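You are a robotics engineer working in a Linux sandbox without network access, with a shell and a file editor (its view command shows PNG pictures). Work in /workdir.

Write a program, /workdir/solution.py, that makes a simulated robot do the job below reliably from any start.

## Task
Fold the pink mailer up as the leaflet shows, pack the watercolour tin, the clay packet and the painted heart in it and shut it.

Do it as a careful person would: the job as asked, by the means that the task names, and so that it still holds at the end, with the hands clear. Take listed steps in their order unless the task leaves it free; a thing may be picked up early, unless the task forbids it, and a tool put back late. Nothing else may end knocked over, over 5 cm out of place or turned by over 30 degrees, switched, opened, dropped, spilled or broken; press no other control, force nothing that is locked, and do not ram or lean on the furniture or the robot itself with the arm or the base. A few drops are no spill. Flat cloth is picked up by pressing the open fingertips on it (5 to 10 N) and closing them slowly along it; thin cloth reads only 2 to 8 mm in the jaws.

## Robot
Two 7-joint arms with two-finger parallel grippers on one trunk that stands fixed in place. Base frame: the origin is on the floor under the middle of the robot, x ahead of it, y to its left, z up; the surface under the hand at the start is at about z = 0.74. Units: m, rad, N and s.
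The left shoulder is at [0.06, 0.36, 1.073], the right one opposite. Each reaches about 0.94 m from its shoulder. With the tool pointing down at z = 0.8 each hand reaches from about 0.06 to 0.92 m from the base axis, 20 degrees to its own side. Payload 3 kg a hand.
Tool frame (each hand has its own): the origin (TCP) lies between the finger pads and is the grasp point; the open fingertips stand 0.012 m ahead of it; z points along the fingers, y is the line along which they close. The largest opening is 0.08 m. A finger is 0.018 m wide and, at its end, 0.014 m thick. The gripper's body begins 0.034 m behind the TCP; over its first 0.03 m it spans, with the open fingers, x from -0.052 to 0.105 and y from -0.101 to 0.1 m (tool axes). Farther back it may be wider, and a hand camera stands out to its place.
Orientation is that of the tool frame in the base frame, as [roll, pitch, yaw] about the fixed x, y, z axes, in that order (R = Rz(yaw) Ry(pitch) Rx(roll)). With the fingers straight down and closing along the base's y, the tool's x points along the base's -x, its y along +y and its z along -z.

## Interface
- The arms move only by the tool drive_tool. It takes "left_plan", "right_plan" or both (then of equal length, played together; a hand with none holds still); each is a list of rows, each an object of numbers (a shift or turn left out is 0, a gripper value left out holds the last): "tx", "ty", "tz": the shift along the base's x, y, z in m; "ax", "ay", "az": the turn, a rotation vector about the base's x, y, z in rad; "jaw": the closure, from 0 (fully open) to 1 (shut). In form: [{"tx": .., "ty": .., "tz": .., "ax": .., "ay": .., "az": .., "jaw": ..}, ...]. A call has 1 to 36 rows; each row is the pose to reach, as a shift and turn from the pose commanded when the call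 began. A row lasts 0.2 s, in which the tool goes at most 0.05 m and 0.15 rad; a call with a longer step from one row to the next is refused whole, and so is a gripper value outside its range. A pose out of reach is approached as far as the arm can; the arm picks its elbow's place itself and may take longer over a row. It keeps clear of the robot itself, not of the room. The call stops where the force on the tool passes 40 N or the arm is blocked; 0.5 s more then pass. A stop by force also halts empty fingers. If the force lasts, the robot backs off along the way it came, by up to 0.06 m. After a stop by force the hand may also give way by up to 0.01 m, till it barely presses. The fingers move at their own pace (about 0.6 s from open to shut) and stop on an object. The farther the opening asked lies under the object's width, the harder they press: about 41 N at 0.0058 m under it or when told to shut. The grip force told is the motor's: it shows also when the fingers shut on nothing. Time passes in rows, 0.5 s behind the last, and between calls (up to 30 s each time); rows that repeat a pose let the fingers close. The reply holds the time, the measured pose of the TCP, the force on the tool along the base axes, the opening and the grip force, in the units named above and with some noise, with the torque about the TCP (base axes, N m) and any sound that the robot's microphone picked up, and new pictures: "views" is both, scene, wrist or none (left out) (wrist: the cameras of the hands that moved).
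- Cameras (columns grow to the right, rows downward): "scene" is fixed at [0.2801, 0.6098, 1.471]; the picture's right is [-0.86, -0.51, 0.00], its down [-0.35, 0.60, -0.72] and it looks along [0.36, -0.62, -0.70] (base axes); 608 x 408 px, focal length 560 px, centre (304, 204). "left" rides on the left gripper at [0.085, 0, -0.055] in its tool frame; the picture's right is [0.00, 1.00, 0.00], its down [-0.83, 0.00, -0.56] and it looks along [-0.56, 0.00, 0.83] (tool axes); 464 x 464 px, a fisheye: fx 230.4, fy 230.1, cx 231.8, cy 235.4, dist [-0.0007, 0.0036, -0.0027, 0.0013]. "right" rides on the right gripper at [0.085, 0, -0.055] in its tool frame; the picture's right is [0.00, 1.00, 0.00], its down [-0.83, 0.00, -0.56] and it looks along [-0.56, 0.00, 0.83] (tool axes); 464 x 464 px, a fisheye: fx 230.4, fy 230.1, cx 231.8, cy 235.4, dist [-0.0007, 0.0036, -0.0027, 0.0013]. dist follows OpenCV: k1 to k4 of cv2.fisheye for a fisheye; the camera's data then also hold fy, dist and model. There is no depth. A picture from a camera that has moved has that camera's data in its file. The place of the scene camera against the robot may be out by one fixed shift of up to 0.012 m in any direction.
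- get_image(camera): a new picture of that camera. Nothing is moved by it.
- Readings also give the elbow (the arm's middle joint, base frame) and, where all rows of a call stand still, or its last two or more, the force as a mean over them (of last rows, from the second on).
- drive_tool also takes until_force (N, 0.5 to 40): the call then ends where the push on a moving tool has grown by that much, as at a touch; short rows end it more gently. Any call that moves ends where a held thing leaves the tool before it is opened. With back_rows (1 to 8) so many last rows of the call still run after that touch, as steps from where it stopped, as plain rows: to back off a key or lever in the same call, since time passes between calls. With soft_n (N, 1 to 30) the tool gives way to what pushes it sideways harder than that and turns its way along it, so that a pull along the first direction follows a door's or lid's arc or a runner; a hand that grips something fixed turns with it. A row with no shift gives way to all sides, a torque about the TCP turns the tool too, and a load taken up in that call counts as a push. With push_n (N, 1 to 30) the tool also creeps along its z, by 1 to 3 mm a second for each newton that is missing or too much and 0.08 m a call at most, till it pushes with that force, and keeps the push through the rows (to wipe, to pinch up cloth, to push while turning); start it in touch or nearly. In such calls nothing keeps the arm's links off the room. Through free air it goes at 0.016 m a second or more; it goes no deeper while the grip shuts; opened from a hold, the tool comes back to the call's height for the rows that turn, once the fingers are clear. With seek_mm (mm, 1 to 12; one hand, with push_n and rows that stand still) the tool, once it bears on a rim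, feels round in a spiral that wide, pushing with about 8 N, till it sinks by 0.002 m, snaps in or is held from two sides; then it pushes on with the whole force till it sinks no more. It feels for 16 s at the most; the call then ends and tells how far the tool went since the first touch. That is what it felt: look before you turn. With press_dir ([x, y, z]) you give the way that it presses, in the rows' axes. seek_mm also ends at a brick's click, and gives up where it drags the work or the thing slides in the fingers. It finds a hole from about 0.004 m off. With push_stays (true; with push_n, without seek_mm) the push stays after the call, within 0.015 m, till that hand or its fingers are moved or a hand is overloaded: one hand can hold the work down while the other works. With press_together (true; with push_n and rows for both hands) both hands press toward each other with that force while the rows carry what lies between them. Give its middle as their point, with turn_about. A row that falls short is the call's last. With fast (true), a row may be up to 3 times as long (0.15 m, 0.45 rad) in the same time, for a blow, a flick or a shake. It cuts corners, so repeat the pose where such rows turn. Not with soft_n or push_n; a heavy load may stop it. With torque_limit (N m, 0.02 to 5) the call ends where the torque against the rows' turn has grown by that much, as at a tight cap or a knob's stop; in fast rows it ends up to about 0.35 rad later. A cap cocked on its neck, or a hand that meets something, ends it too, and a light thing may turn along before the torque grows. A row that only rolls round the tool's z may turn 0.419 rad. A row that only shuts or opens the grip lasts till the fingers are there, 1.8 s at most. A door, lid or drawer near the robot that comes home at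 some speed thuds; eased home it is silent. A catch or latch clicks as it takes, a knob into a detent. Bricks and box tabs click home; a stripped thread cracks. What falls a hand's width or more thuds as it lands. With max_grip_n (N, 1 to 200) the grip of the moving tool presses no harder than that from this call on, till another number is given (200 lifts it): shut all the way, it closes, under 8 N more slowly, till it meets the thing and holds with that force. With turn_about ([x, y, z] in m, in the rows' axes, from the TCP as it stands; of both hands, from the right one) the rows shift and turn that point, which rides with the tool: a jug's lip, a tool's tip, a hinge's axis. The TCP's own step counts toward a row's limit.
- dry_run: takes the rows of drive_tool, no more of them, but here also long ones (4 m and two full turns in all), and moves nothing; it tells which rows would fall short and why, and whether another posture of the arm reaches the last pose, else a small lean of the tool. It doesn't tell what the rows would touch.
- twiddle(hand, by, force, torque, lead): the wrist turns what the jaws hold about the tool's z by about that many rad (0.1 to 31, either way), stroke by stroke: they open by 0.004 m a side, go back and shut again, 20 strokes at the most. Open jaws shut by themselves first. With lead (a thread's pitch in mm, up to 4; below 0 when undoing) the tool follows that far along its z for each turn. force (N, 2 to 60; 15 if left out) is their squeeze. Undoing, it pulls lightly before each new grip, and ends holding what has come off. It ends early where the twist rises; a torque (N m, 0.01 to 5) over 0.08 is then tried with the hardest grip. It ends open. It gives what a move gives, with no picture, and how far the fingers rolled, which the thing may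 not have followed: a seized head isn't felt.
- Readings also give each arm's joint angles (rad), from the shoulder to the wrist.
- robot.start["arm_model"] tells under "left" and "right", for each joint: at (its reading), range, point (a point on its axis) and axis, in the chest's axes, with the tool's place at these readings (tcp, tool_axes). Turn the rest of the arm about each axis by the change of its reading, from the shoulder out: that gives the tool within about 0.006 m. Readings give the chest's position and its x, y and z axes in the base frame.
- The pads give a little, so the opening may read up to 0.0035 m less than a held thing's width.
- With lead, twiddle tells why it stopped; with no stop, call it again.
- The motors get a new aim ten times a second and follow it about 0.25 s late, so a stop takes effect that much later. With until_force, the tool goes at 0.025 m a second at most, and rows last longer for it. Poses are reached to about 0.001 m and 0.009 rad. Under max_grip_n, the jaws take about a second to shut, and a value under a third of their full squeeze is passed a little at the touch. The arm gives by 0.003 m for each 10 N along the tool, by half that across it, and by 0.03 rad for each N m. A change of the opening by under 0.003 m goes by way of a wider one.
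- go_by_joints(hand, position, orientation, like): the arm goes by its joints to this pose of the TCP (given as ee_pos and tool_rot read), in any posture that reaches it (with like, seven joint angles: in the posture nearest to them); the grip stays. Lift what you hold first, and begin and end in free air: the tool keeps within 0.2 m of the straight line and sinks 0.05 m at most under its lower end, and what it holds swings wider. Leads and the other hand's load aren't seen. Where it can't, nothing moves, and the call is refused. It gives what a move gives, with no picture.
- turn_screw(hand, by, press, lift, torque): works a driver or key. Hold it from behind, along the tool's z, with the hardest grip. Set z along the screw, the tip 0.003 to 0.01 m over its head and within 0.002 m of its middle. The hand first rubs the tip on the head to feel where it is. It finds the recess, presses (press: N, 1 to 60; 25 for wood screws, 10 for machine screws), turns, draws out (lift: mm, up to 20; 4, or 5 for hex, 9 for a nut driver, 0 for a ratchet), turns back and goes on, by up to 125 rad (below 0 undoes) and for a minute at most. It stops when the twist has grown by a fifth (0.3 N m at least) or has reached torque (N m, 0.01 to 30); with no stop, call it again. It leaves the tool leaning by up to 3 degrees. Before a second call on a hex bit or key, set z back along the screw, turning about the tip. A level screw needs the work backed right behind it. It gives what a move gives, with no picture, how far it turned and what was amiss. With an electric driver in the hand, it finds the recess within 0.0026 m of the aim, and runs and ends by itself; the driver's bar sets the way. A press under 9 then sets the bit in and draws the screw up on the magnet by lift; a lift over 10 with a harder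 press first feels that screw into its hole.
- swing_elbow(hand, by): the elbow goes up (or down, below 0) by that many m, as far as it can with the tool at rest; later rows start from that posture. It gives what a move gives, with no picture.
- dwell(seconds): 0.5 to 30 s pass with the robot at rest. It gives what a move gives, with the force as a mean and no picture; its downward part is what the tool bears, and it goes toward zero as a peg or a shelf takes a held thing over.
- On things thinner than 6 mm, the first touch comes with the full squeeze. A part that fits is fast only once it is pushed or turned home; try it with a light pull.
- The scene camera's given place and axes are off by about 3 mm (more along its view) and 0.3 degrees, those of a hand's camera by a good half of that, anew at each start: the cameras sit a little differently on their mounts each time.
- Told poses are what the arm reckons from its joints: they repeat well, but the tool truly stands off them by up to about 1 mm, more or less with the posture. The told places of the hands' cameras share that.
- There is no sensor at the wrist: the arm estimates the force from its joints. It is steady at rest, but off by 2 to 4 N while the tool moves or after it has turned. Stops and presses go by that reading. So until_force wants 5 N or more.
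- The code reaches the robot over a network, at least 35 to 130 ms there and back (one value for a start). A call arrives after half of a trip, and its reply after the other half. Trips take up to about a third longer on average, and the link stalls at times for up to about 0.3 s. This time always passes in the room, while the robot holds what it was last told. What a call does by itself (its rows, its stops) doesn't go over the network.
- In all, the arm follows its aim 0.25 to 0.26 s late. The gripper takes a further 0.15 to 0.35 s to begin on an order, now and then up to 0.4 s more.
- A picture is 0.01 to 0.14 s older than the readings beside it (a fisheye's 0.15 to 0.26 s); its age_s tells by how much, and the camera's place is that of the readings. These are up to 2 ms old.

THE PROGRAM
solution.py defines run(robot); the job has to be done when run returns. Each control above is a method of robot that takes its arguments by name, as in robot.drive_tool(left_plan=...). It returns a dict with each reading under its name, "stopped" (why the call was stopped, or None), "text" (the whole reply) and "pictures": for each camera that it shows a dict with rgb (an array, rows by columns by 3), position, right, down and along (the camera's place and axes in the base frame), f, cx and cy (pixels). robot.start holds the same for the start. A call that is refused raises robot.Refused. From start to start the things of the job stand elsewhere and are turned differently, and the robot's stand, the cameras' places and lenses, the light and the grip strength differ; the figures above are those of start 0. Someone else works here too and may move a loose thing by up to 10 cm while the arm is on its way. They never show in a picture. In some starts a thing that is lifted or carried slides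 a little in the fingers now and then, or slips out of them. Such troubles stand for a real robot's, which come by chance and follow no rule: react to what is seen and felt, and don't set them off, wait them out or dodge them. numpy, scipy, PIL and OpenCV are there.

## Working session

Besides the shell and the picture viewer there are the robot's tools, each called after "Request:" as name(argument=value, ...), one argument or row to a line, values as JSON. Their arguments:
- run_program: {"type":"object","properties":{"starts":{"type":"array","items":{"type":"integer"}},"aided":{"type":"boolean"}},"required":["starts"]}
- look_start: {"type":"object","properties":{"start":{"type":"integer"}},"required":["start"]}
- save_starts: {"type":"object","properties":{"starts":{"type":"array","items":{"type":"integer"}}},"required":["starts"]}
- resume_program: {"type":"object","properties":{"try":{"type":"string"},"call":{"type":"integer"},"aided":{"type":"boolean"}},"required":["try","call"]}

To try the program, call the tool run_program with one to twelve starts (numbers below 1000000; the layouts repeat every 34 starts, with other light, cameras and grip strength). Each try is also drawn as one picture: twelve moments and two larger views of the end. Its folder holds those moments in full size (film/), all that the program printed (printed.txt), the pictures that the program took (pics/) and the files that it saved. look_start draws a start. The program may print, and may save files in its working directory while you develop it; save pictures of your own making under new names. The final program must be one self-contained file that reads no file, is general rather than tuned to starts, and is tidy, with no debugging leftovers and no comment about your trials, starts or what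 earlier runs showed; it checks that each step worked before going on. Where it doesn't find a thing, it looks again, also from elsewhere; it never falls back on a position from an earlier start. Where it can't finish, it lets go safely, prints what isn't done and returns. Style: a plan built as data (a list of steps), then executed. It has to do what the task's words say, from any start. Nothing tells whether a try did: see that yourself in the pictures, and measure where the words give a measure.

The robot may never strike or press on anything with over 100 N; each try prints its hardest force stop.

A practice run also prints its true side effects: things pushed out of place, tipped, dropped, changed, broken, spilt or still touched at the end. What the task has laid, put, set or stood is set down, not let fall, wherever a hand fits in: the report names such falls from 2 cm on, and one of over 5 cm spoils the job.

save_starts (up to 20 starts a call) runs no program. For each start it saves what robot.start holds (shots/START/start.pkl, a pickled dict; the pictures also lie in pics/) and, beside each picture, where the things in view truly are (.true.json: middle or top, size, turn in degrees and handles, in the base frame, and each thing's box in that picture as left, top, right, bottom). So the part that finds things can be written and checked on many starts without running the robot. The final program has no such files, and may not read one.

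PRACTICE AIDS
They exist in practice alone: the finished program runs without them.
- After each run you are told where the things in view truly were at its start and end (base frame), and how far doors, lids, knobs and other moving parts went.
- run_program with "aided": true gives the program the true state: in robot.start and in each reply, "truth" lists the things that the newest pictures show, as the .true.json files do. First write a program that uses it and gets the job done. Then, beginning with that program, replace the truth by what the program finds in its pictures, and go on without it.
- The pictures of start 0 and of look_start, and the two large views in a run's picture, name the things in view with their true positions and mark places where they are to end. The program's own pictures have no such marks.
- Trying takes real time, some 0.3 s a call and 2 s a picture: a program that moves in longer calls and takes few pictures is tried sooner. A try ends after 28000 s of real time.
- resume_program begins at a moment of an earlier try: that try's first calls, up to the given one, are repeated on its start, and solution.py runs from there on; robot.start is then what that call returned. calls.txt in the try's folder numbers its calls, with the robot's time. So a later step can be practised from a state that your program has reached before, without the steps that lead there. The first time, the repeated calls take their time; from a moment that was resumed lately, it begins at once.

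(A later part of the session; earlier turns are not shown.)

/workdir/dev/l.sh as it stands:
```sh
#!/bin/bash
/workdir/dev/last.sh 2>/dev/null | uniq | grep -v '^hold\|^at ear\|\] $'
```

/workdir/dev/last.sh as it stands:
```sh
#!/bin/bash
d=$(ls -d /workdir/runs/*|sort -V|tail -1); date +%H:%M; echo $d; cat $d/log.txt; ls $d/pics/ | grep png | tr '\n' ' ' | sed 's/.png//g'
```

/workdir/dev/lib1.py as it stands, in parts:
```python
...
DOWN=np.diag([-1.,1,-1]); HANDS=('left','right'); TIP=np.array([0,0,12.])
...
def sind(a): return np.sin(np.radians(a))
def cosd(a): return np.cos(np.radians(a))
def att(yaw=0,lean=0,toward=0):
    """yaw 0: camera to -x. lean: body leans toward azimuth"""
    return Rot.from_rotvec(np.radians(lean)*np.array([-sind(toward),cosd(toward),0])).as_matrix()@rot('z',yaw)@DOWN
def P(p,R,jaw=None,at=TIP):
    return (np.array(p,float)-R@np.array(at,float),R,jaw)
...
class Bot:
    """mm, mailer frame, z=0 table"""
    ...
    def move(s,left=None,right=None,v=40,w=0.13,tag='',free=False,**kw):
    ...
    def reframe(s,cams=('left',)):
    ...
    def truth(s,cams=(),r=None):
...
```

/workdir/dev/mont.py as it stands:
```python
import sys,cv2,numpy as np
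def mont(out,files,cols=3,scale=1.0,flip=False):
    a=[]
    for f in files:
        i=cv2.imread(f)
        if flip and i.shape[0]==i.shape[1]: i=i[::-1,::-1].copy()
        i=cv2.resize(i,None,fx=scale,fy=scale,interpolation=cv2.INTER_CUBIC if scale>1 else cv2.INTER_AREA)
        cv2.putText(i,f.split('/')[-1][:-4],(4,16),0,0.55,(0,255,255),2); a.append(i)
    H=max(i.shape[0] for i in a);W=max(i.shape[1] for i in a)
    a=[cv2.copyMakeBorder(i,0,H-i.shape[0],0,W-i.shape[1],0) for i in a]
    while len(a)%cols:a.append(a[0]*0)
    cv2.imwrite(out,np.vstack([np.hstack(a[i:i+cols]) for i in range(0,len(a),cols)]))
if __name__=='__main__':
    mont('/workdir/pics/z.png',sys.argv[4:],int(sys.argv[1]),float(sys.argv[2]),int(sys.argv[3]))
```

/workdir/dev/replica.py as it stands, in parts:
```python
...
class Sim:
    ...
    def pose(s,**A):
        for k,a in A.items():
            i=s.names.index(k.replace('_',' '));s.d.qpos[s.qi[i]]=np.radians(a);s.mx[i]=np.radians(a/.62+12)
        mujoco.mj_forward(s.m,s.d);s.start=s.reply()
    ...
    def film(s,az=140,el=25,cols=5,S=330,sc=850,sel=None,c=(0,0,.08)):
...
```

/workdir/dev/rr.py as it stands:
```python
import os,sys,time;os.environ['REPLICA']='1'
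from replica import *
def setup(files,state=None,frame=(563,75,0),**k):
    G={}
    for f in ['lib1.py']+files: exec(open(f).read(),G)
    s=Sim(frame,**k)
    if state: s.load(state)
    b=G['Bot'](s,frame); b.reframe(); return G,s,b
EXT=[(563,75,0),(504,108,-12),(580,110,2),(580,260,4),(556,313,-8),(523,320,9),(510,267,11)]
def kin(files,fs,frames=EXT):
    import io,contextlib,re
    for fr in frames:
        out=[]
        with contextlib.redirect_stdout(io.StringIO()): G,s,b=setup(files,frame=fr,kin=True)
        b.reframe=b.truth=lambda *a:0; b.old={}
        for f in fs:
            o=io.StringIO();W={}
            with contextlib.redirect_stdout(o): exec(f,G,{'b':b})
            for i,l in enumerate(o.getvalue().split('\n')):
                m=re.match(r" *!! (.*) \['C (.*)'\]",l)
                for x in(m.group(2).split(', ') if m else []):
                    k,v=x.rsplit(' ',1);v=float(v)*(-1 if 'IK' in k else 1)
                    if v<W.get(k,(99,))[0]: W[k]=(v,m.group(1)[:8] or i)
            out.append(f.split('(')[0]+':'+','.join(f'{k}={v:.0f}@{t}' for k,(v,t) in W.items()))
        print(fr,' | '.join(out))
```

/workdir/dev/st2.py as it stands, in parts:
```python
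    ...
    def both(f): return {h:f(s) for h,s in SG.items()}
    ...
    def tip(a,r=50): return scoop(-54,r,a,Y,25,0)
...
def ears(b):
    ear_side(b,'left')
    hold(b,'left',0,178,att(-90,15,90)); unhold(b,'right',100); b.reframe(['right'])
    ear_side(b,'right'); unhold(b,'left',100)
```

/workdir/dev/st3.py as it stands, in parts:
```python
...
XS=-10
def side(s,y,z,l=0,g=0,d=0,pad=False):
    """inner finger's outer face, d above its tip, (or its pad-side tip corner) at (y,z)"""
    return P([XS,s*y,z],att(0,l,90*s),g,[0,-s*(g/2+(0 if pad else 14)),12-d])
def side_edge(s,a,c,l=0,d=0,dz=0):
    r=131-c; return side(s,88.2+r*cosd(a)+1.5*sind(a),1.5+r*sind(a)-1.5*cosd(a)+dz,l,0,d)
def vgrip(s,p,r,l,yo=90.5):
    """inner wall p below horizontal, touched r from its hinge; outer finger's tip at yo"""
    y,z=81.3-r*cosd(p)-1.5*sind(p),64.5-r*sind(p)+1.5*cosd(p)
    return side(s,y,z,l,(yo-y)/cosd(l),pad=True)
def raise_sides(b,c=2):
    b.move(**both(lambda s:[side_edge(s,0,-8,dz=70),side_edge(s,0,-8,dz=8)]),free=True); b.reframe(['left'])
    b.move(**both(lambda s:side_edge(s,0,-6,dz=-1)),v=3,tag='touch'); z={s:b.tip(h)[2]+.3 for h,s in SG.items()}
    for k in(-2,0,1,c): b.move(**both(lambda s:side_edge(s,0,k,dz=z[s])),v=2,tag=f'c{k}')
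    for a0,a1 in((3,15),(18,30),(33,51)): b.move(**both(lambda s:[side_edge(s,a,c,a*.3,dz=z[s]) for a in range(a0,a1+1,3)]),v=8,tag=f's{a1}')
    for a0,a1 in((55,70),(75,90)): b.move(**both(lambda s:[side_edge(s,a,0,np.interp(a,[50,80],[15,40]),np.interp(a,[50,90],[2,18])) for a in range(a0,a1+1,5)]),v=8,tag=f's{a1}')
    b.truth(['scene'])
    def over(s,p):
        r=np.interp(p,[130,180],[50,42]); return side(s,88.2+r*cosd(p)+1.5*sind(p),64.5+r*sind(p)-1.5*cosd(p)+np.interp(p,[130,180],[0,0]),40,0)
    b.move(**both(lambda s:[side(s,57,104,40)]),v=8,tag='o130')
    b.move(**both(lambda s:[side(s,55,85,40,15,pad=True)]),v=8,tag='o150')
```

View /workdir/pics/z.png

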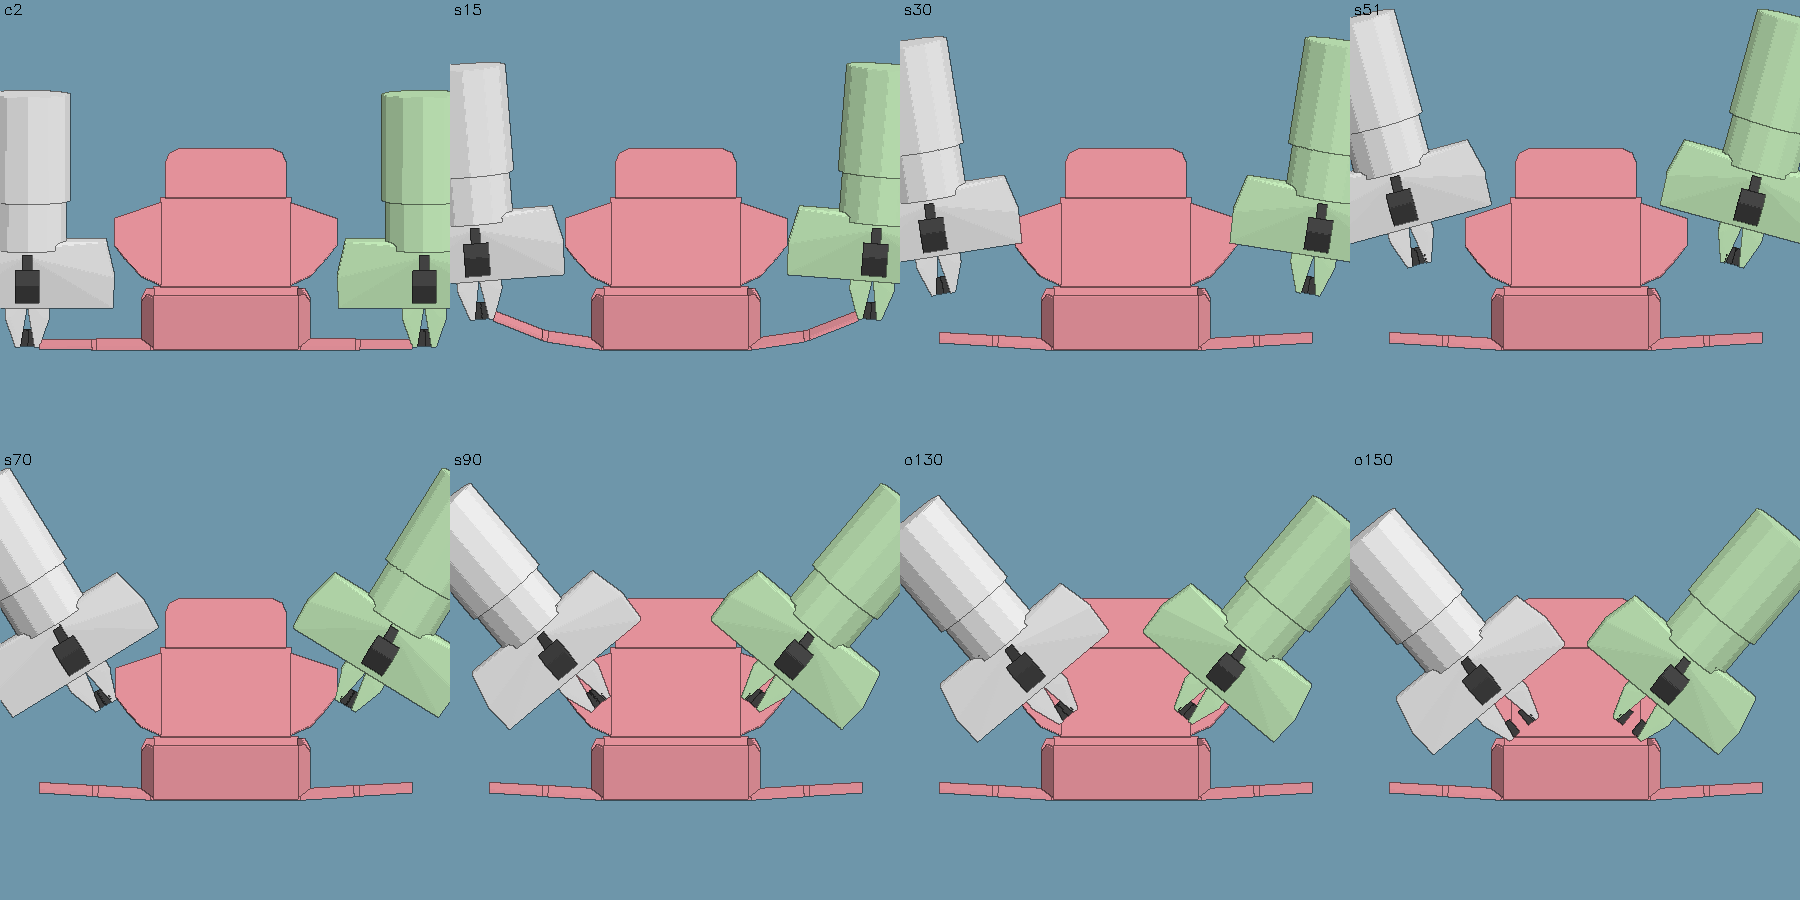

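```bash
cd /workdir/dev; python - <<'EOF'
s=open('st3.py').read()
i=s.index('def raise_sides(')
s=s[:i]+'''def crease_sides(b,A=36):
    b.move(**both(lambda s:[side_edge(s,0,-10,dz=70),side_edge(s,0,-10,dz=8)]),free=True); b.reframe(['left'])
    b.move(**both(lambda s:side_edge(s,0,-8,dz=-1)),v=3,tag='touch'); z={s:b.tip(h)[2]+.3 for h,s in SG.items()}
    b.move(**both(lambda s:[side_edge(s,0,k,dz=z[s]) for k in(-8,1.5)]),v=2,tag='c')
    for a0,a1 in((3,15),(18,A)): b.move(**both(lambda s:[side_edge(s,a,np.interp(a,[0,15],[1.5,4.3]),dz=z[s]) for a in range(a0,a1+1,3)]),v=8,tag=f's{a1}')
    b.move(**both(lambda s:[side_edge(s,A-10,-8),side(s,232,45),side(s,232,3)]),v=20,tag='s rel',free=True); b.reframe(['left'])
def raise_sides(b):
    def arc(s,a): return side_edge(s,a,2,np.interp(a,[12,80],[0,40]),np.interp(a,[6,15,90],[12,15,18]))
    for a0,a1 in((6,30),(35,60),(65,90)): b.move(**both(lambda s:[arc(s,a) for a in range(a0,a1+1,4 if a0<10 else 5)]),v=12,tag=f's{a1}')
    b.truth(['scene'])
    b.move(**both(lambda s:[side(s,54,102,40)]),v=8,tag='o130')
    b.move(**both(lambda s:[side(s,48,80,40,25,pad=True)]),v=8,tag='o150')
    b.move(**both(lambda s:[vgrip(s,p,38,40) for p in(-10,0)]),v=8,tag='v0')
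    b.move(**both(lambda s:[vgrip(s,p,36,40) for p in(10,20)]),v=8,tag='v20'); b.truth(['scene','left','right'])
def lock_side(b,h):
    s=SG[h]
    b.move(**{h:[vgrip(s,p,36,l) for p,l in((20,30),(25,20),(30,10),(35,0))]},v=8,tag='v35')
    b.move(**{h:[vgrip(s,p,36,0) for p in(45,55,65,75)]},v=5,tag='v75')
    b.move(**{h:[P([XS,s*85,26],DOWN,g) for g in(15,12,0,0,0)]},v=5,tag='squeeze'); b.truth([h])
    b.move(**{h:[P([XS,s*85,26],DOWN,40)]*3+[P([XS,s*85,90],DOWN,40),P([XS,s*240,130],DOWN,40)]},v=20,tag='out'); b.truth([h])
def sides(b):
    crease_sides(b); raise_sides(b); lock_side(b,'right'); lock_side(b,'left')
'''
open('st3.py','w').write(s)
EOF
cat > t.py <<'EOF'
from rr import *
G,s,b=setup(['st2.py','st3.py'],frame=(496,75,0),mu=.6)
s.pose(front_wall=83,back_wall=81,left_front_ear=75,right_front_ear=75,left_back_ear=75,right_back_ear=75)
exec("sides(b)",G,{'b':b})
s.film(az=180,el=15,cols=5,sel=slice(3,18),S=400,c=(0,0,.14))
EOF
python t.py | cut -c1-230 | grep -v " t=" | uniq
```

```text
     frame [496.  75.] 0.0
     T  BW=79 FW=83 LFE=75 RFE=75 LBE=75 RBE=75
     frame [496.  75.] 0.0
   !! touch ['C L.f+>table 2, L.f->table 2, R.f+>table 2, R.f->table 2']
   !! c ['C L.f+>table 1, L.f->table 1, R.f+>table 1, R.f->table 1, L.f->left inner wall 5, R.f+>right inner wall 5']
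   !! s15 ['C L.f->left inner wall 5, R.f+>right inner wall 5']
     T  LO=5 RO=5 LT=10 RT=10 LI=10 RI=10
   !! s36 ['C L.f->left inner wall 5, R.f+>right inner wall 5']
     T  LO=24 RO=24 LT=13 RT=13
     T  LO=7 RO=7 LT=1 RT=1 LI=-0 RI=-0
     frame [494.9  75.8] -0.2
   !! s30 ['C L.f->left inner wall 16, R.f+>right inner wall 17']
     T  LO=15 RO=15 LT=14 RT=14 LI=18 RI=20
   !! s60 ['C L.f->left inner wall 3, R.f+>right inner wall 3']
     T  BW=77 FW=79 LO=50 RO=50 LT=12 RT=11 LI=13 RI=15 LFE=79 RFE=79 LBE=77 RBE=77
   !! s90 ['C L.f->left inner wall 2, R.f+>right inner wall 1']
     T [-5  0  2  0  2] BW=74 FW=77 LO=88 RO=88 LT=9 RT=8 LI=10 RI=12 LFE=89 RFE=89 LBE=89 RBE=89
     T [-5  0  2  0  2] 
   !! o130 ['C L.f->left inner wall 2, R.f+>right inner wall 2']
     T [-5  0  1  0  1] LO=91 RO=91 LT=28 RT=27 LI=16 RI=18 LFE=92 RFE=93 LBE=92 RBE=93
   !! o150 ['C L.f->left inner wall 2, R.f+>right inner wall 2, R.f->right inner wall 13, L.f+>left inner wall 11, R.f->right wall top 22, L.f+>left wall top 25, L.f+>left outer wall 14, L.pad+>left wall top 6, L.pad+>left inner w
     T [-7  0  0  0  0] BW=68 FW=70 LO=104 RO=104 LT=34 RT=34 LI=4 RI=5 LFE=125 RFE=126 LBE=124 RBE=124
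   !! v0 ['C L.pad+>left wall top 23, R.pad->right wall top 23, L.f->left inner wall 1, R.f+>right inner wall 2, L.pad->left inner wall 2, R.pad+>right inner wall 2']
     T [-8  0  0  0  0] BW=65 FW=67 LO=93 RO=92 LT=50 RT=50 LI=42 RI=41 LFE=99 RFE=98 LBE=98 RBE=98
   !! v20 ['C L.pad->left inner wall 2, R.pad+>right inner wall 2']
     T [-8  0  0  0  0] LO=90 RO=89 LT=53 RT=55 LI=60 RI=58 LFE=94 RFE=92 LBE=93 RBE=92
     T [-8  0  0  0  0] 
   !! v35 ['C L.pad->left inner wall 2, R.pad->right outer wall 7, R.pad+>right inner wall 3, L.pad+>left outer wall 1, HAND -7, L.body>R.body 14']
     T [-9  0  0  0  0] BW=67 LO=85 RO=87 LT=59 RT=62 LI=58 RI=65 LFE=87 RFE=88 LBE=87 RBE=88
   !! v75 ['C HAND -6, L.pad->left inner wall 2, R.pad->right outer wall 18, R.pad+>right inner wall 12, L.body>R.body 7, L.pad+>left outer wall 3']
     T [-10   0   0   0   0] FW=69 RO=89 LT=58 RT=54 RI=106
   !! squeeze ['C HAND 7, L.pad+>left outer wall 3, L.pad->left inner wall 3, R.pad->right outer wall 44, R.pad+>right inner wall 51, CLICK 0']
     T [-11   0   0   0   0] LO=84 LT=55 RT=63 LI=61 RI=117
     T [-11   0   0   0   0] 
   !! out ['C HAND 4, L.pad+>left outer wall 2, L.pad->left inner wall 3, R.pad->right outer wall 36, R.pad+>right inner wall 31']
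     T [-12  -3   0   0   0] LT=53 RT=62 LI=64 RI=84
     T [-12  -3   0   0   0] 
   !! v35 ['C L.pad+>left outer wall 5, L.pad->left inner wall 4']
     T [-12  -4   0  -1   0] LO=86 LT=51 LI=79 RI=83
   !! v75 ['C L.pad+>left outer wall 15, L.pad->left inner wall 13']
     T [-12  -2   0  -1   0] LO=89 LT=55 LI=105 LFE=89 LBE=89
   !! squeeze ['C L.pad+>left outer wall 43, L.pad->left inner wall 53, CLICK 0']
     T [-11   0   0   0   0] LT=64 LI=117
     T [-11   0   0   0   0] 
   !! out ['C L.pad+>left outer wall 30, L.pad->left inner wall 23']
     T [-11   7   0   0   0] LT=62 LI=84
     T [-11   7   0   0   0] 
```

View /workdir/pics/z.png

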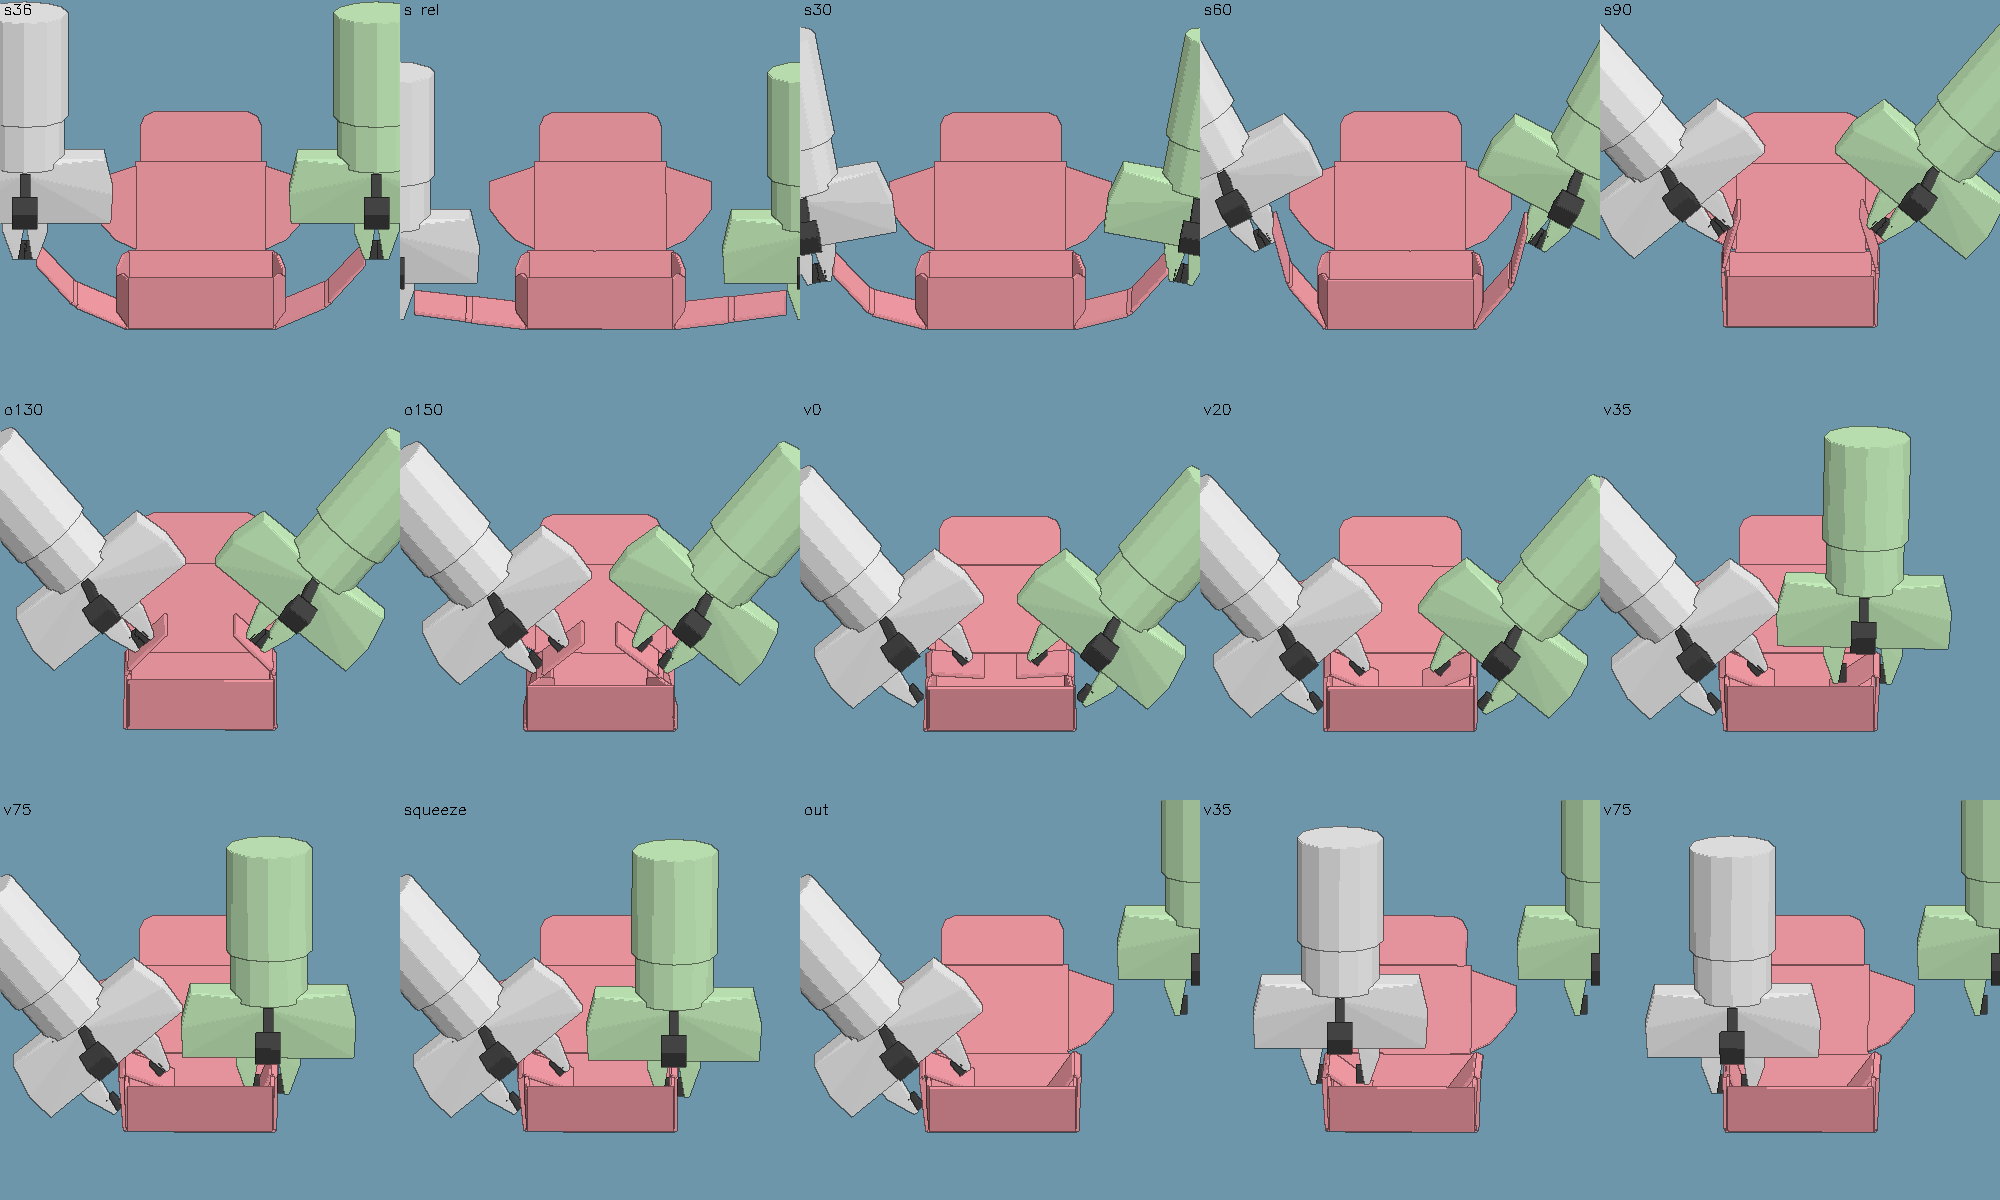

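```bash
cd /workdir/dev; python - <<'EOF'
s=open('st3.py').read()
s=s.replace("""    b.move(**both(lambda s:[side(s,54,102,40)]),v=8,tag='o130')
    b.move(**both(lambda s:[side(s,48,80,40,25,pad=True)]),v=8,tag='o150')
    b.move(**both(lambda s:[vgrip(s,p,38,40) for p in(-10,0)]),v=8,tag='v0')
    b.move(**both(lambda s:[vgrip(s,p,36,40) for p in(10,20)]),v=8,tag='v20')""","""    b.move(**both(lambda s:[side(s,77-k*4,118-k*3,40,k*10) for k in range(1,7)]),v=3,tag='o130')
    b.move(**both(lambda s:[side(s,48,80,42,60,pad=True)]),v=8,tag='o150')
    b.move(**both(lambda s:[vgrip(s,p,38,45) for p in(-10,0)]),v=8,tag='v0')
    b.move(**both(lambda s:[vgrip(s,p,35,50) for p in(8,15)]),v=8,tag='v15')""").replace("((20,30),(25,20)","((18,40),(20,30),(25,20)").replace("[6,15,90],[12,15,18]","[6,15,90],[10,15,18]").replace("side_edge(s,a,2,np","side_edge(s,a,np.interp(a,[6,14],[1,3]),np")
open('st3.py','w').write(s)
EOF
cat lib1.py st2.py st3.py - > ../solution.py <<'EOF'
def run(robot):
    b=Bot(robot); b.reframe(['scene']); ears(b); sides(b); b.truth(['scene','left','right'])
EOF
```

```text
(no output)
```

Request:
resume_program(
  try="019_start0",
  call=54,
  aided=true,
)

```text
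start 0: the program ran to its end; ended at 209 s after 54 calls; force stops 1, the hardest at 40 N; side effects: none; picture: runs/023_start0/film.png
truly, at the start (base frame, m): pink mailer middle [0.563, 0.075, 0.741], turned -90.0 degrees; watercolour tin middle [0.635, -0.308, 0.754], turned -91.0 degrees; pink mailer inside top [0.567, 0.075, 0.743], turned -90.0 degrees; clay packet middle [0.55, -0.301, 0.754], turned -100.0 degrees; painted heart middle [0.465, -0.294, 0.754], turned -85.0 degrees; pink mailer back wall middle [0.649, 0.075, 0.741], turned to -0.0 degrees (shut 90.0, open 0.0); pink mailer left outer wall middle [0.563, 0.195, 0.741], turned to -0.0 degrees (shut 90.0, open 0.0); pink mailer left back ear middle [0.647, 0.184, 0.741], turned to 0.0 degrees (shut 90.0, open 0.0); pink mailer left wall top middle [0.563, 0.23, 0.741], turned to 0.0 degrees (shut 90.0, open 0.0); pink mailer front wall middle [0.478, 0.075, 0.741], turned to 0.0 degrees (shut 90.0, open 0.0); pink mailer left front ear middle [0.479, 0.184, 0.741], turned to -0.0 degrees (shut 90.0, open 0.0); gift board middle [0.55, -0.301, 0.743], turned -95.0 degrees; pink mailer lid middle [0.732, 0.075, 0.741], turned to -0.0 degrees (shut 90.0, open 0.0); pink mailer left lid wing middle [0.733, 0.175, 0.741], turned to 0.0 degrees (shut 90.0, open 0.0); pink mailer left inner wall middle [0.563, 0.264, 0.741], turned to 0.0 degrees (shut 90.0, open 0.0); pink mailer right back ear middle [0.647, -0.034, 0.741], turned to 0.0 degrees (shut 90.0, open 0.0)
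truly, at the end (base frame, m): pink mailer middle [0.493, 0.075, 0.742], turned -90.0 degrees; clay packet middle [0.55, -0.301, 0.754], turned -100.0 degrees; painted heart middle [0.465, -0.294, 0.754], turned -85.0 degrees; pink mailer right inner wall middle [0.494, -0.115, 0.742], turned to 0.4 degrees (shut 90.0, open 0.0); pink mailer left inner wall middle [0.492, 0.264, 0.742], turned to 0.4 degrees (shut 90.0, open 0.0); pink mailer right wall top middle [0.494, -0.08, 0.742], turned to -0.4 degrees (shut 90.0, open 0.0); pink mailer left wall top middle [0.492, 0.229, 0.742], turned to -0.4 degrees (shut 90.0, open 0.0); pink mailer right outer wall middle [0.494, -0.045, 0.742], turned to 0.1 degrees (shut 90.0, open 0.0); pink mailer left outer wall middle [0.492, 0.195, 0.742], turned to 0.0 degrees (shut 90.0, open 0.0); gift board middle [0.55, -0.301, 0.743], turned -95.0 degrees; pink mailer right front ear middle [0.457, -0.017, 0.775], turned to 75.2 degrees (shut 90.0, open 0.0); pink mailer left front ear middle [0.455, 0.165, 0.775], turned to 75.9 degrees (shut 90.0, open 0.0); pink mailer right back ear middle [0.534, -0.017, 0.777], turned to 73.9 degrees (shut 90.0, open 0.0); pink mailer left back ear middle [0.532, 0.166, 0.777], turned to 75.4 degrees (shut 90.0, open 0.0); pink mailer right lid wing middle [0.578, -0.025, 0.853], turned to 0.0 degrees (shut 90.0, open 0.0); pink mailer left lid wing middle [0.577, 0.175, 0.853], turned to 0.2 degrees (shut 90.0, open 0.0)
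truly, parts that move: pink mailer back wall turns from 90 (shut) to 0 (open) degrees: -0 at the start, -0 to 82 on the way, 75.9 at the end; pink mailer left outer wall turns from 90 (shut) to 0 (open) degrees: -0 at the start, -0 to 0.2 on the way, 0 at the end; pink mailer left back ear turns from 90 (shut) to 0 (open) degrees: 0 at the start, -1.3 to 128 on the way, 75.4 at the end; pink mailer left wall top turns from 90 (shut) to 0 (open) degrees: 0 at the start, -0.5 to 0 on the way, -0.4 at the end; pink mailer front wall turns from 90 (shut) to 0 (open) degrees: 0 at the start, 0 to 83.2 on the way, 79 at the end; pink mailer left front ear turns from 90 (shut) to 0 (open) degrees: -0 at the start, -0.9 to 128.8 on the way, 75.9 at the end; pink mailer lid turns from 90 (shut) to 0 (open) degrees: -0 at the start, -0 to 1.3 on the way, 1.3 at the end; pink mailer left lid wing turns from 90 (shut) to 0 (open) degrees: 0 at the start, 0 to 0.2 on the way, 0.2 at the end
```

```bash
cd /workdir/dev; ./l.sh
```

```text
23:12
/workdir/runs/023_start0
     T [-70   0   0   0   0] BW=78 FW=83 RBE=-1 LID=1 TK=2
     frame [492.8  74.5] 0.6
     T  LBE=-1
e30 t=123.3 | l e[ 0.1 -0.4  0.8] F[ 2  2 -1] g40.6
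     T  BW=81 LBE=33
e70 t=124.8 | l e[0.2 0.3 0.4] F[ 2  2 -2] g23.0
     T  LBE=69
e rel t=126.0 | l e[0.5 0.1 0.1] F[ 1  0 -2] g46.0
     T  LBE=33
e30 t=129.4 | l e[ 0.1  1.3 -0.1] F[ 2  2 -2] g41.0
     T  LFE=31
e70 t=130.9 | l e[-0.5  0.6  0.1] F[ 2  1 -1] g23.3
     T  LFE=69
e rel t=132.2 | l e[ 0.2  0.8 -0.7] F[ 3  1 -1] g46.3
     T  LFE=32 LBE=31
at two t=133.8 | l e[0. 0. 0.] F[ 0  1 -2] g80.0
e100 t=136.8 | l e[ 0.4 -0.   0.6] F[1 4 1] g36.2
     T  FW=80 LFE=105 LBE=104
e130 t=138.3 | l e[-0.1 -0.4  0.5] F[ 2  3 -1] g28.2
     T  BW=76 LFE=129 LBE=128
e rel t=148.9 | l e[ 0.3 -0.5  0.5] F[ 0  0 -1] g28.2
     T  LFE=76 LBE=76
     frame [492.7  74.7] 0.6
e30 t=171.6 | r e[ 0.4 -1.4  0.3] F[-2 -1  1] g40.8
     T  RBE=30
e70 t=173.1 | r e[ 0.4 -0.5  0.2] F[-3 -3  0] g22.9
     T  RBE=68
e rel t=174.4 | r e[ 0.3 -0.1  0.1] F[-4  3  1] g45.8
     T  RBE=32
     T  FW=78
e30 t=177.7 | r e[ 0.7  0.2 -0.4] F[-4 -1 -1] g41.3
     T  RFE=32
e70 t=179.1 | r e[ 0.6 -0.2 -0.3] F[-7 -2  1] g23.4
     T  RFE=69
e rel t=180.4 | r e[-0.1 -0.1 -0.1] F[-2  2  2] g46.4
     T  RFE=32
at two t=181.8 | r e[0. 0. 0.] F[-4  1  0] g80.0
e100 t=184.9 | r e[-0.6 -0.6  0.3] F[-2 -4 -2] g36.0
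     T  FW=80 RFE=102 RBE=101
e130 t=186.0 | r e[-0.6 -0.6  0.4] F[-4 -4 -1] g28.1
     T  RFE=128 RBE=125
e rel t=196.4 | r e[-1.1  0.4  0.1] F[-4  1  0] g28.0
     T  RFE=75 RBE=74
     frame [493.   74.7] 0.6
   !! touch ['stopped in row 4 (left hand): the force on the tool passed its limit at 40 N (the readings are from after the stop); the commanded pose is now the measured one']
072_scene 079_left 085_left 090_left 094_left 103_right 110_right 116_right 120_right 124_right 130_left 132_scene 133_left 134_right 
```

```bash
cd /workdir; python dev/mont.py 2 1.2 0 runs/023_start0/pics/133_left.png runs/023_start0/pics/134_right.png; tail -12 runs/023_start0/calls.txt | cut -c1-200
```

```text
97 194.8 s dwell
98 196.4 s drive_tool
99 196.6 s get_image
100 200.4 s drive_tool
101 201.7 s drive_tool
102 202.9 s drive_tool
103 206.6 s drive_tool
104 206.8 s get_image
105 208.5 s drive_tool
106 208.6 s get_image
107 208.8 s get_image
108 208.9 s get_image
```

View /workdir/pics/z.png

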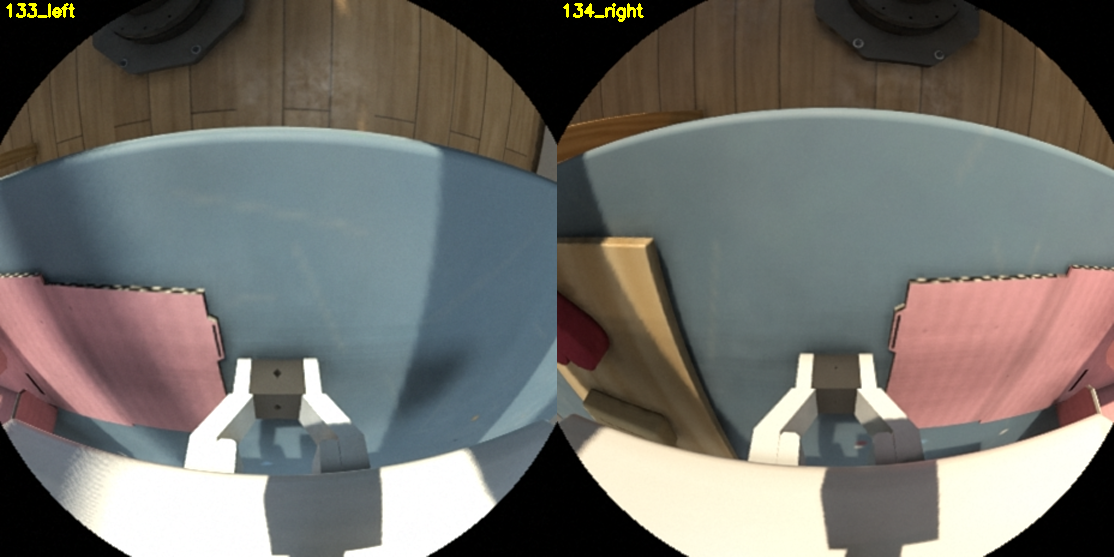

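```bash
cd /workdir/dev
python - <<'EOF'
s=open('st3.py').read()
s=s.replace("b.move(**both(lambda s:side_edge(s,0,-8,dz=-1)),v=3,tag='touch')","b.move(**both(lambda s:[side_edge(s,0,-8,dz=k) for k in(3,2.3,1.7,1.1,.5,0,-.6)]),v=3,tag='touch')")
open('st3.py','w').write(s)
EOF
cat lib1.py st2.py st3.py - > ../solution.py <<'EOF'
def run(robot):
    b=Bot(robot); b.reframe(['left']); sides(b); b.truth(['scene','left','right'])
EOF
```

```text
(no output)
```

Request:
resume_program(
  try="023_start0",
  call=102,
  aided=true,
)

```text
start 0: the program ran to its end; ended at 232 s after 20 calls; force stops 1, the hardest at 40 N; side effects: gift box right front ear is still touched; gift box left front ear is still touched; gift box right inner is still touched; gift box left inner is still touched; picture: runs/024_start0/film.png
truly, at the start (base frame, m): pink mailer middle [0.563, 0.075, 0.741], turned -90.0 degrees; watercolour tin middle [0.635, -0.308, 0.754], turned -91.0 degrees; pink mailer inside top [0.567, 0.075, 0.743], turned -90.0 degrees; clay packet middle [0.55, -0.301, 0.754], turned -100.0 degrees; painted heart middle [0.465, -0.294, 0.754], turned -85.0 degrees; pink mailer back wall middle [0.649, 0.075, 0.741], turned to -0.0 degrees (shut 90.0, open 0.0); pink mailer left outer wall middle [0.563, 0.195, 0.741], turned to -0.0 degrees (shut 90.0, open 0.0); pink mailer left back ear middle [0.647, 0.184, 0.741], turned to 0.0 degrees (shut 90.0, open 0.0); pink mailer left wall top middle [0.563, 0.23, 0.741], turned to 0.0 degrees (shut 90.0, open 0.0); pink mailer front wall middle [0.478, 0.075, 0.741], turned to 0.0 degrees (shut 90.0, open 0.0); pink mailer left front ear middle [0.479, 0.184, 0.741], turned to -0.0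 degrees (shut 90.0, open 0.0); gift board middle [0.55, -0.301, 0.743], turned -95.0 degrees; pink mailer lid middle [0.732, 0.075, 0.741], turned to -0.0 degrees (shut 90.0, open 0.0); pink mailer left lid wing middle [0.733, 0.175, 0.741], turned to 0.0 degrees (shut 90.0, open 0.0); pink mailer left inner wall middle [0.563, 0.264, 0.741], turned to 0.0 degrees (shut 90.0, open 0.0); pink mailer right back ear middle [0.647, -0.034, 0.741], turned to 0.0 degrees (shut 90.0, open 0.0)
truly, at the end (base frame, m): pink mailer middle [0.493, 0.074, 0.741], turned -90.0 degrees; watercolour tin middle [0.635, -0.308, 0.754], turned -91.0 degrees; painted heart middle [0.465, -0.294, 0.754], turned -85.0 degrees; pink mailer right front ear middle [0.457, -0.013, 0.776], turned to 84.7 degrees (shut 90.0, open 0.0); pink mailer left front ear middle [0.455, 0.162, 0.776], turned to 81.7 degrees (shut 90.0, open 0.0); pink mailer right back ear middle [0.534, -0.017, 0.777], turned to 73.7 degrees (shut 90.0, open 0.0); pink mailer left back ear middle [0.533, 0.165, 0.777], turned to 75.4 degrees (shut 90.0, open 0.0); pink mailer right outer wall middle [0.494, -0.046, 0.742], turned to 0.3 degrees (shut 90.0, open 0.0); pink mailer left outer wall middle [0.492, 0.194, 0.742], turned to 0.0 degrees (shut 90.0, open 0.0); pink mailer right wall top middle [0.494, -0.081, 0.742], turned to -0.2 degrees (shut 90.0, open 0.0); pink mailer left wall top middle [0.491, 0.229, 0.741], turned to -0.2 degrees (shut 90.0, open 0.0); pink mailer front wall middle [0.433, 0.074, 0.772], turned to 78.7 degrees (shut 90.0, open 0.0); pink mailer back wall middle [0.556, 0.075, 0.772], turned to 73.1 degrees (shut 90.0, open 0.0); pink mailer right lid wing middle [0.581, -0.025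, 0.852], turned to 0.0 degrees (shut 90.0, open 0.0); pink mailer left lid wing middle [0.579, 0.175, 0.852], turned to 0.2 degrees (shut 90.0, open 0.0); pink mailer right inner wall middle [0.494, -0.115, 0.742], turned to 0.2 degrees (shut 90.0, open 0.0)
truly, parts that move: pink mailer back wall turns from 90 (shut) to 0 (open) degrees: -0 at the start, -0 to 82 on the way, 73.1 at the end; pink mailer left outer wall turns from 90 (shut) to 0 (open) degrees: -0 at the start, -0 to 6.9 on the way, 0 at the end; pink mailer left back ear turns from 90 (shut) to 0 (open) degrees: 0 at the start, -1.3 to 128 on the way, 75.4 at the end; pink mailer left wall top turns from 90 (shut) to 0 (open) degrees: 0 at the start, -1.1 to 8.2 on the way, -0.2 at the end; pink mailer front wall turns from 90 (shut) to 0 (open) degrees: 0 at the start, 0 to 87.2 on the way, 78.7 at the end; pink mailer left front ear turns from 90 (shut) to 0 (open) degrees: -0 at the start, -0.9 to 128.8 on the way, 81.7 at the end; pink mailer lid turns from 90 (shut) to 0 (open) degrees: -0 at the start, -0 to 1.3 on the way, 0.6 at the end; pink mailer left lid wing turns from 90 (shut) to 0 (open) degrees: 0 at the start, 0 to 0.2 on the way, 0.2 at the end
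```

```bash
cd /workdir/dev; ./l.sh
```

```text
23:17
/workdir/runs/024_start0
     T [-70   0   0   0   0] LFE=76 LBE=75 RBE=74
     frame [493.   74.7] 0.6
     T  FW=79 RFE=75
     frame [493.   74.6] 0.6
touch t=209.3 | l e[0.3 0.8 1. ] F[0 1 4] g0.0 | r e[ 0.2 -0.3  1.4] F[-3 -1  4] g0.0
c t=211.2 | l e[-0.2  1.  -0.1] F[0 1 1] g0.0 | r e[-0.5 -0.2 -0.1] F[ 0 -2 -1] g0.0
s15 t=212.8 | l e[ 0.6  2.2 -0.3] F[1 5 0] g0.0 | r e[ 0.2 -1.9 -0. ] F[-2 -4  0] g0.0
     T  LO=7 RO=7 LT=8 RT=8 LI=8 RI=8
s36 t=214.9 | l e[-0.2  1.1 -0.6] F[0 0 0] g0.0 | r e[-0.5 -0.4  0.1] F[-1  0  0] g0.0
     T  LO=1 RO=1 LT=-1 RT=-1 LI=-1 RI=-1
s rel t=217.2 | l e[0. 0. 0.] F[0 0 0] g0.0 | r e[0. 0. 0.] F[ 0 -1  1] g0.0
     frame [492.   74.6] 0.6
s30 t=219.6 | l e[ 0.3 -0.5  0.9] F[-1  0  0] g0.0 | r e[-0.4  0.3 -0.1] F[-3 -1  0] g0.0
s60 t=221.5 | l e[ 0.   0.1 -0.3] F[-1  0  0] g0.0 | r e[-0.6 -0.1  0.2] F[-3 -1 -2] g0.0
s90 t=223.3 | l e[ 0.  -0.1 -0.2] F[-1  0 -1] g0.0 | r e[-0.1  0.1 -0.1] F[-1 -1 -2] g0.0
     T  BW=74
o130 t=227.6 | l e[ 0.1 -0.1 -0.3] F[-2 -1  0] g60.1 | r e[-0.2  0.2 -0.1] F[-1 -1  0] g60.0
o150 t=228.8 | l e[-0.7  0.2  0.2] F[-2  1 -1] g60.2 | r e[-0.2  0.4  0.4] F[-2  1 -1] g60.0
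     T  LFE=83 RFE=84
v0 t=230.7 | l e[-0.1 -0.2 -0.1] F[-1  1  0] g67.2 | r e[-0.3 -0.2 -0.1] F[-2 -1  2] g67.0
     T  LFE=86 RFE=85
   !! v15 ['stopped in row 3 (left hand): the force on the tool passed its limit at 40 N (the readings are from after the stop); the commanded pose is now the measured one']
     T  LFE=82
129_left 132_left 138_left 143_scene 148_scene 149_left 150_right 
```

```bash
cd /workdir/dev; python - <<'EOF'
s=open('st3.py').read()
i=s.index('def crease_sides('); j=s.index('def raise_sides(')
s=s[:i]+'''def crease_sides(b,A=45):
    def at(s,a,c,dz=0): return P([0,s*(88.2+(131-c)*cosd(a)),(131-c)*sind(a)+dz],att(-s*45),80,[-8.5,s*40,12])
    b.move(**both(lambda s:[at(s,0,-8,70),at(s,0,-8,8)]),free=True); b.reframe(['left'])
    b.move(**both(lambda s:[at(s,0,-8,k) for k in(3,2.3,1.7,1.1,.5,0,-.6)]),v=3,tag='touch'); z={s:b.tip(h,at=[0,s*47,12])[2]+.3 for h,s in SG.items()}
    b.move(**both(lambda s:[at(s,0,k,z[s]) for k in(-8,1.5)]),v=2,tag='c',views='wrist')
    for a0,a1 in((3,9),(12,15),(18,21),(24,27),(30,36),(39,A)): b.move(**both(lambda s:[at(s,a,np.interp(a,[0,15],[1.5,3.7]),z[s]) for a in range(a0,a1+1,3)]),v=8,tag=f's{a1}',views='wrist')
    b.move(**both(lambda s:[at(s,A,-25),P([0,s*245,100],DOWN,0),side(s,232,45),side(s,232,3)]),v=20,tag='s rel',free=True); b.reframe(['left'])
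    if b.old.get('LO',0)<3: raise SystemExit
'''+s[j:]
open('st3.py','w').write(s)
EOF
cat lib1.py st2.py st3.py - > ../solution.py <<'EOF'
def run(robot):
    b=Bot(robot); b.reframe(['left']); sides(b); b.truth(['scene','left','right'])
EOF
```

```text
(no output)
```

Request:
resume_program(
  try="023_start0",
  call=102,
  aided=true,
)

```text
start 0: the program ran to its end; ended at 221 s after 13 calls; force stops 0; side effects: none; picture: runs/025_start0/film.png
truly, at the start (base frame, m): pink mailer middle [0.563, 0.075, 0.741], turned -90.0 degrees; watercolour tin middle [0.635, -0.308, 0.754], turned -91.0 degrees; pink mailer inside top [0.567, 0.075, 0.743], turned -90.0 degrees; clay packet middle [0.55, -0.301, 0.754], turned -100.0 degrees; painted heart middle [0.465, -0.294, 0.754], turned -85.0 degrees; pink mailer back wall middle [0.649, 0.075, 0.741], turned to -0.0 degrees (shut 90.0, open 0.0); pink mailer left outer wall middle [0.563, 0.195, 0.741], turned to -0.0 degrees (shut 90.0, open 0.0); pink mailer left back ear middle [0.647, 0.184, 0.741], turned to 0.0 degrees (shut 90.0, open 0.0); pink mailer left wall top middle [0.563, 0.23, 0.741], turned to 0.0 degrees (shut 90.0, open 0.0); pink mailer front wall middle [0.478, 0.075, 0.741], turned to 0.0 degrees (shut 90.0, open 0.0); pink mailer left front ear middle [0.479, 0.184, 0.741], turned to -0.0 degrees (shut 90.0, open 0.0); gift board middle [0.55, -0.301, 0.743], turned -95.0 degrees; pink mailer lid middle [0.732, 0.075, 0.741], turned to -0.0 degrees (shut 90.0, open 0.0); pink mailer left lid wing middle [0.733, 0.175, 0.741], turned to 0.0 degrees (shut 90.0, open 0.0); pink mailer left inner wall middle [0.563, 0.264, 0.741], turned to 0.0 degrees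 (shut 90.0, open 0.0); pink mailer right back ear middle [0.647, -0.034, 0.741], turned to 0.0 degrees (shut 90.0, open 0.0)
truly, at the end (base frame, m): pink mailer middle [0.493, 0.078, 0.741], turned -90.0 degrees; clay packet middle [0.55, -0.301, 0.754], turned -100.0 degrees; painted heart middle [0.465, -0.294, 0.754], turned -85.0 degrees; pink mailer left inner wall middle [0.493, 0.267, 0.742], turned to -0.4 degrees (shut 90.0, open 0.0); pink mailer right inner wall middle [0.493, -0.111, 0.742], turned to -0.3 degrees (shut 90.0, open 0.0); pink mailer left wall top middle [0.493, 0.233, 0.742], turned to -0.5 degrees (shut 90.0, open 0.0); pink mailer right wall top middle [0.493, -0.077, 0.742], turned to -0.4 degrees (shut 90.0, open 0.0); pink mailer left outer wall middle [0.493, 0.198, 0.742], turned to 0.6 degrees (shut 90.0, open 0.0); pink mailer right outer wall middle [0.493, -0.042, 0.742], turned to 0.4 degrees (shut 90.0, open 0.0); gift board middle [0.55, -0.301, 0.743], turned -95.0 degrees; pink mailer left front ear middle [0.456, 0.169, 0.775], turned to 75.8 degrees (shut 90.0, open 0.0); pink mailer left back ear middle [0.533, 0.169, 0.777], turned to 75.3 degrees (shut 90.0, open 0.0); pink mailer right front ear middle [0.456, -0.013, 0.775], turned to 75.1 degrees (shut 90.0, open 0.0); pink mailer right back ear middle [0.533, -0.014, 0.777], turned to 73.7 degrees (shut 90.0, open 0.0); pink mailer left lid wing middle [0.578, 0.178, 0.853], turned to 0.2 degrees (shut 90.0, open 0.0); pink mailer right lid wing middle [0.578, -0.022, 0.853], turned to 0.0 degrees (shut 90.0, open 0.0)
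truly, parts that move: pink mailer back wall turns from 90 (shut) to 0 (open) degrees: -0 at the start, -0 to 74.3 on the way, 74.3 at the end; pink mailer left outer wall turns from 90 (shut) to 0 (open) degrees: -0 at the start, -0 to 5.2 on the way, 0.6 at the end; pink mailer left back ear turns from 90 (shut) to 0 (open) degrees: 0 at the start, 0 to 75.4 on the way, 75.3 at the end; pink mailer left wall top turns from 90 (shut) to 0 (open) degrees: 0 at the start, -0.5 to 10.2 on the way, -0.5 at the end; pink mailer front wall turns from 90 (shut) to 0 (open) degrees: 0 at the start, 0 to 79 on the way, 79 at the end; pink mailer left front ear turns from 90 (shut) to 0 (open) degrees: -0 at the start, -0 to 75.9 on the way, 75.8 at the end; pink mailer lid turns from 90 (shut) to 0 (open) degrees: -0 at the start, -0 to 0.8 on the way, 0.8 at the end; pink mailer left lid wing turns from 90 (shut) to 0 (open) degrees: 0 at the start, 0 to 0.2 on the way, 0.2 at the end
```

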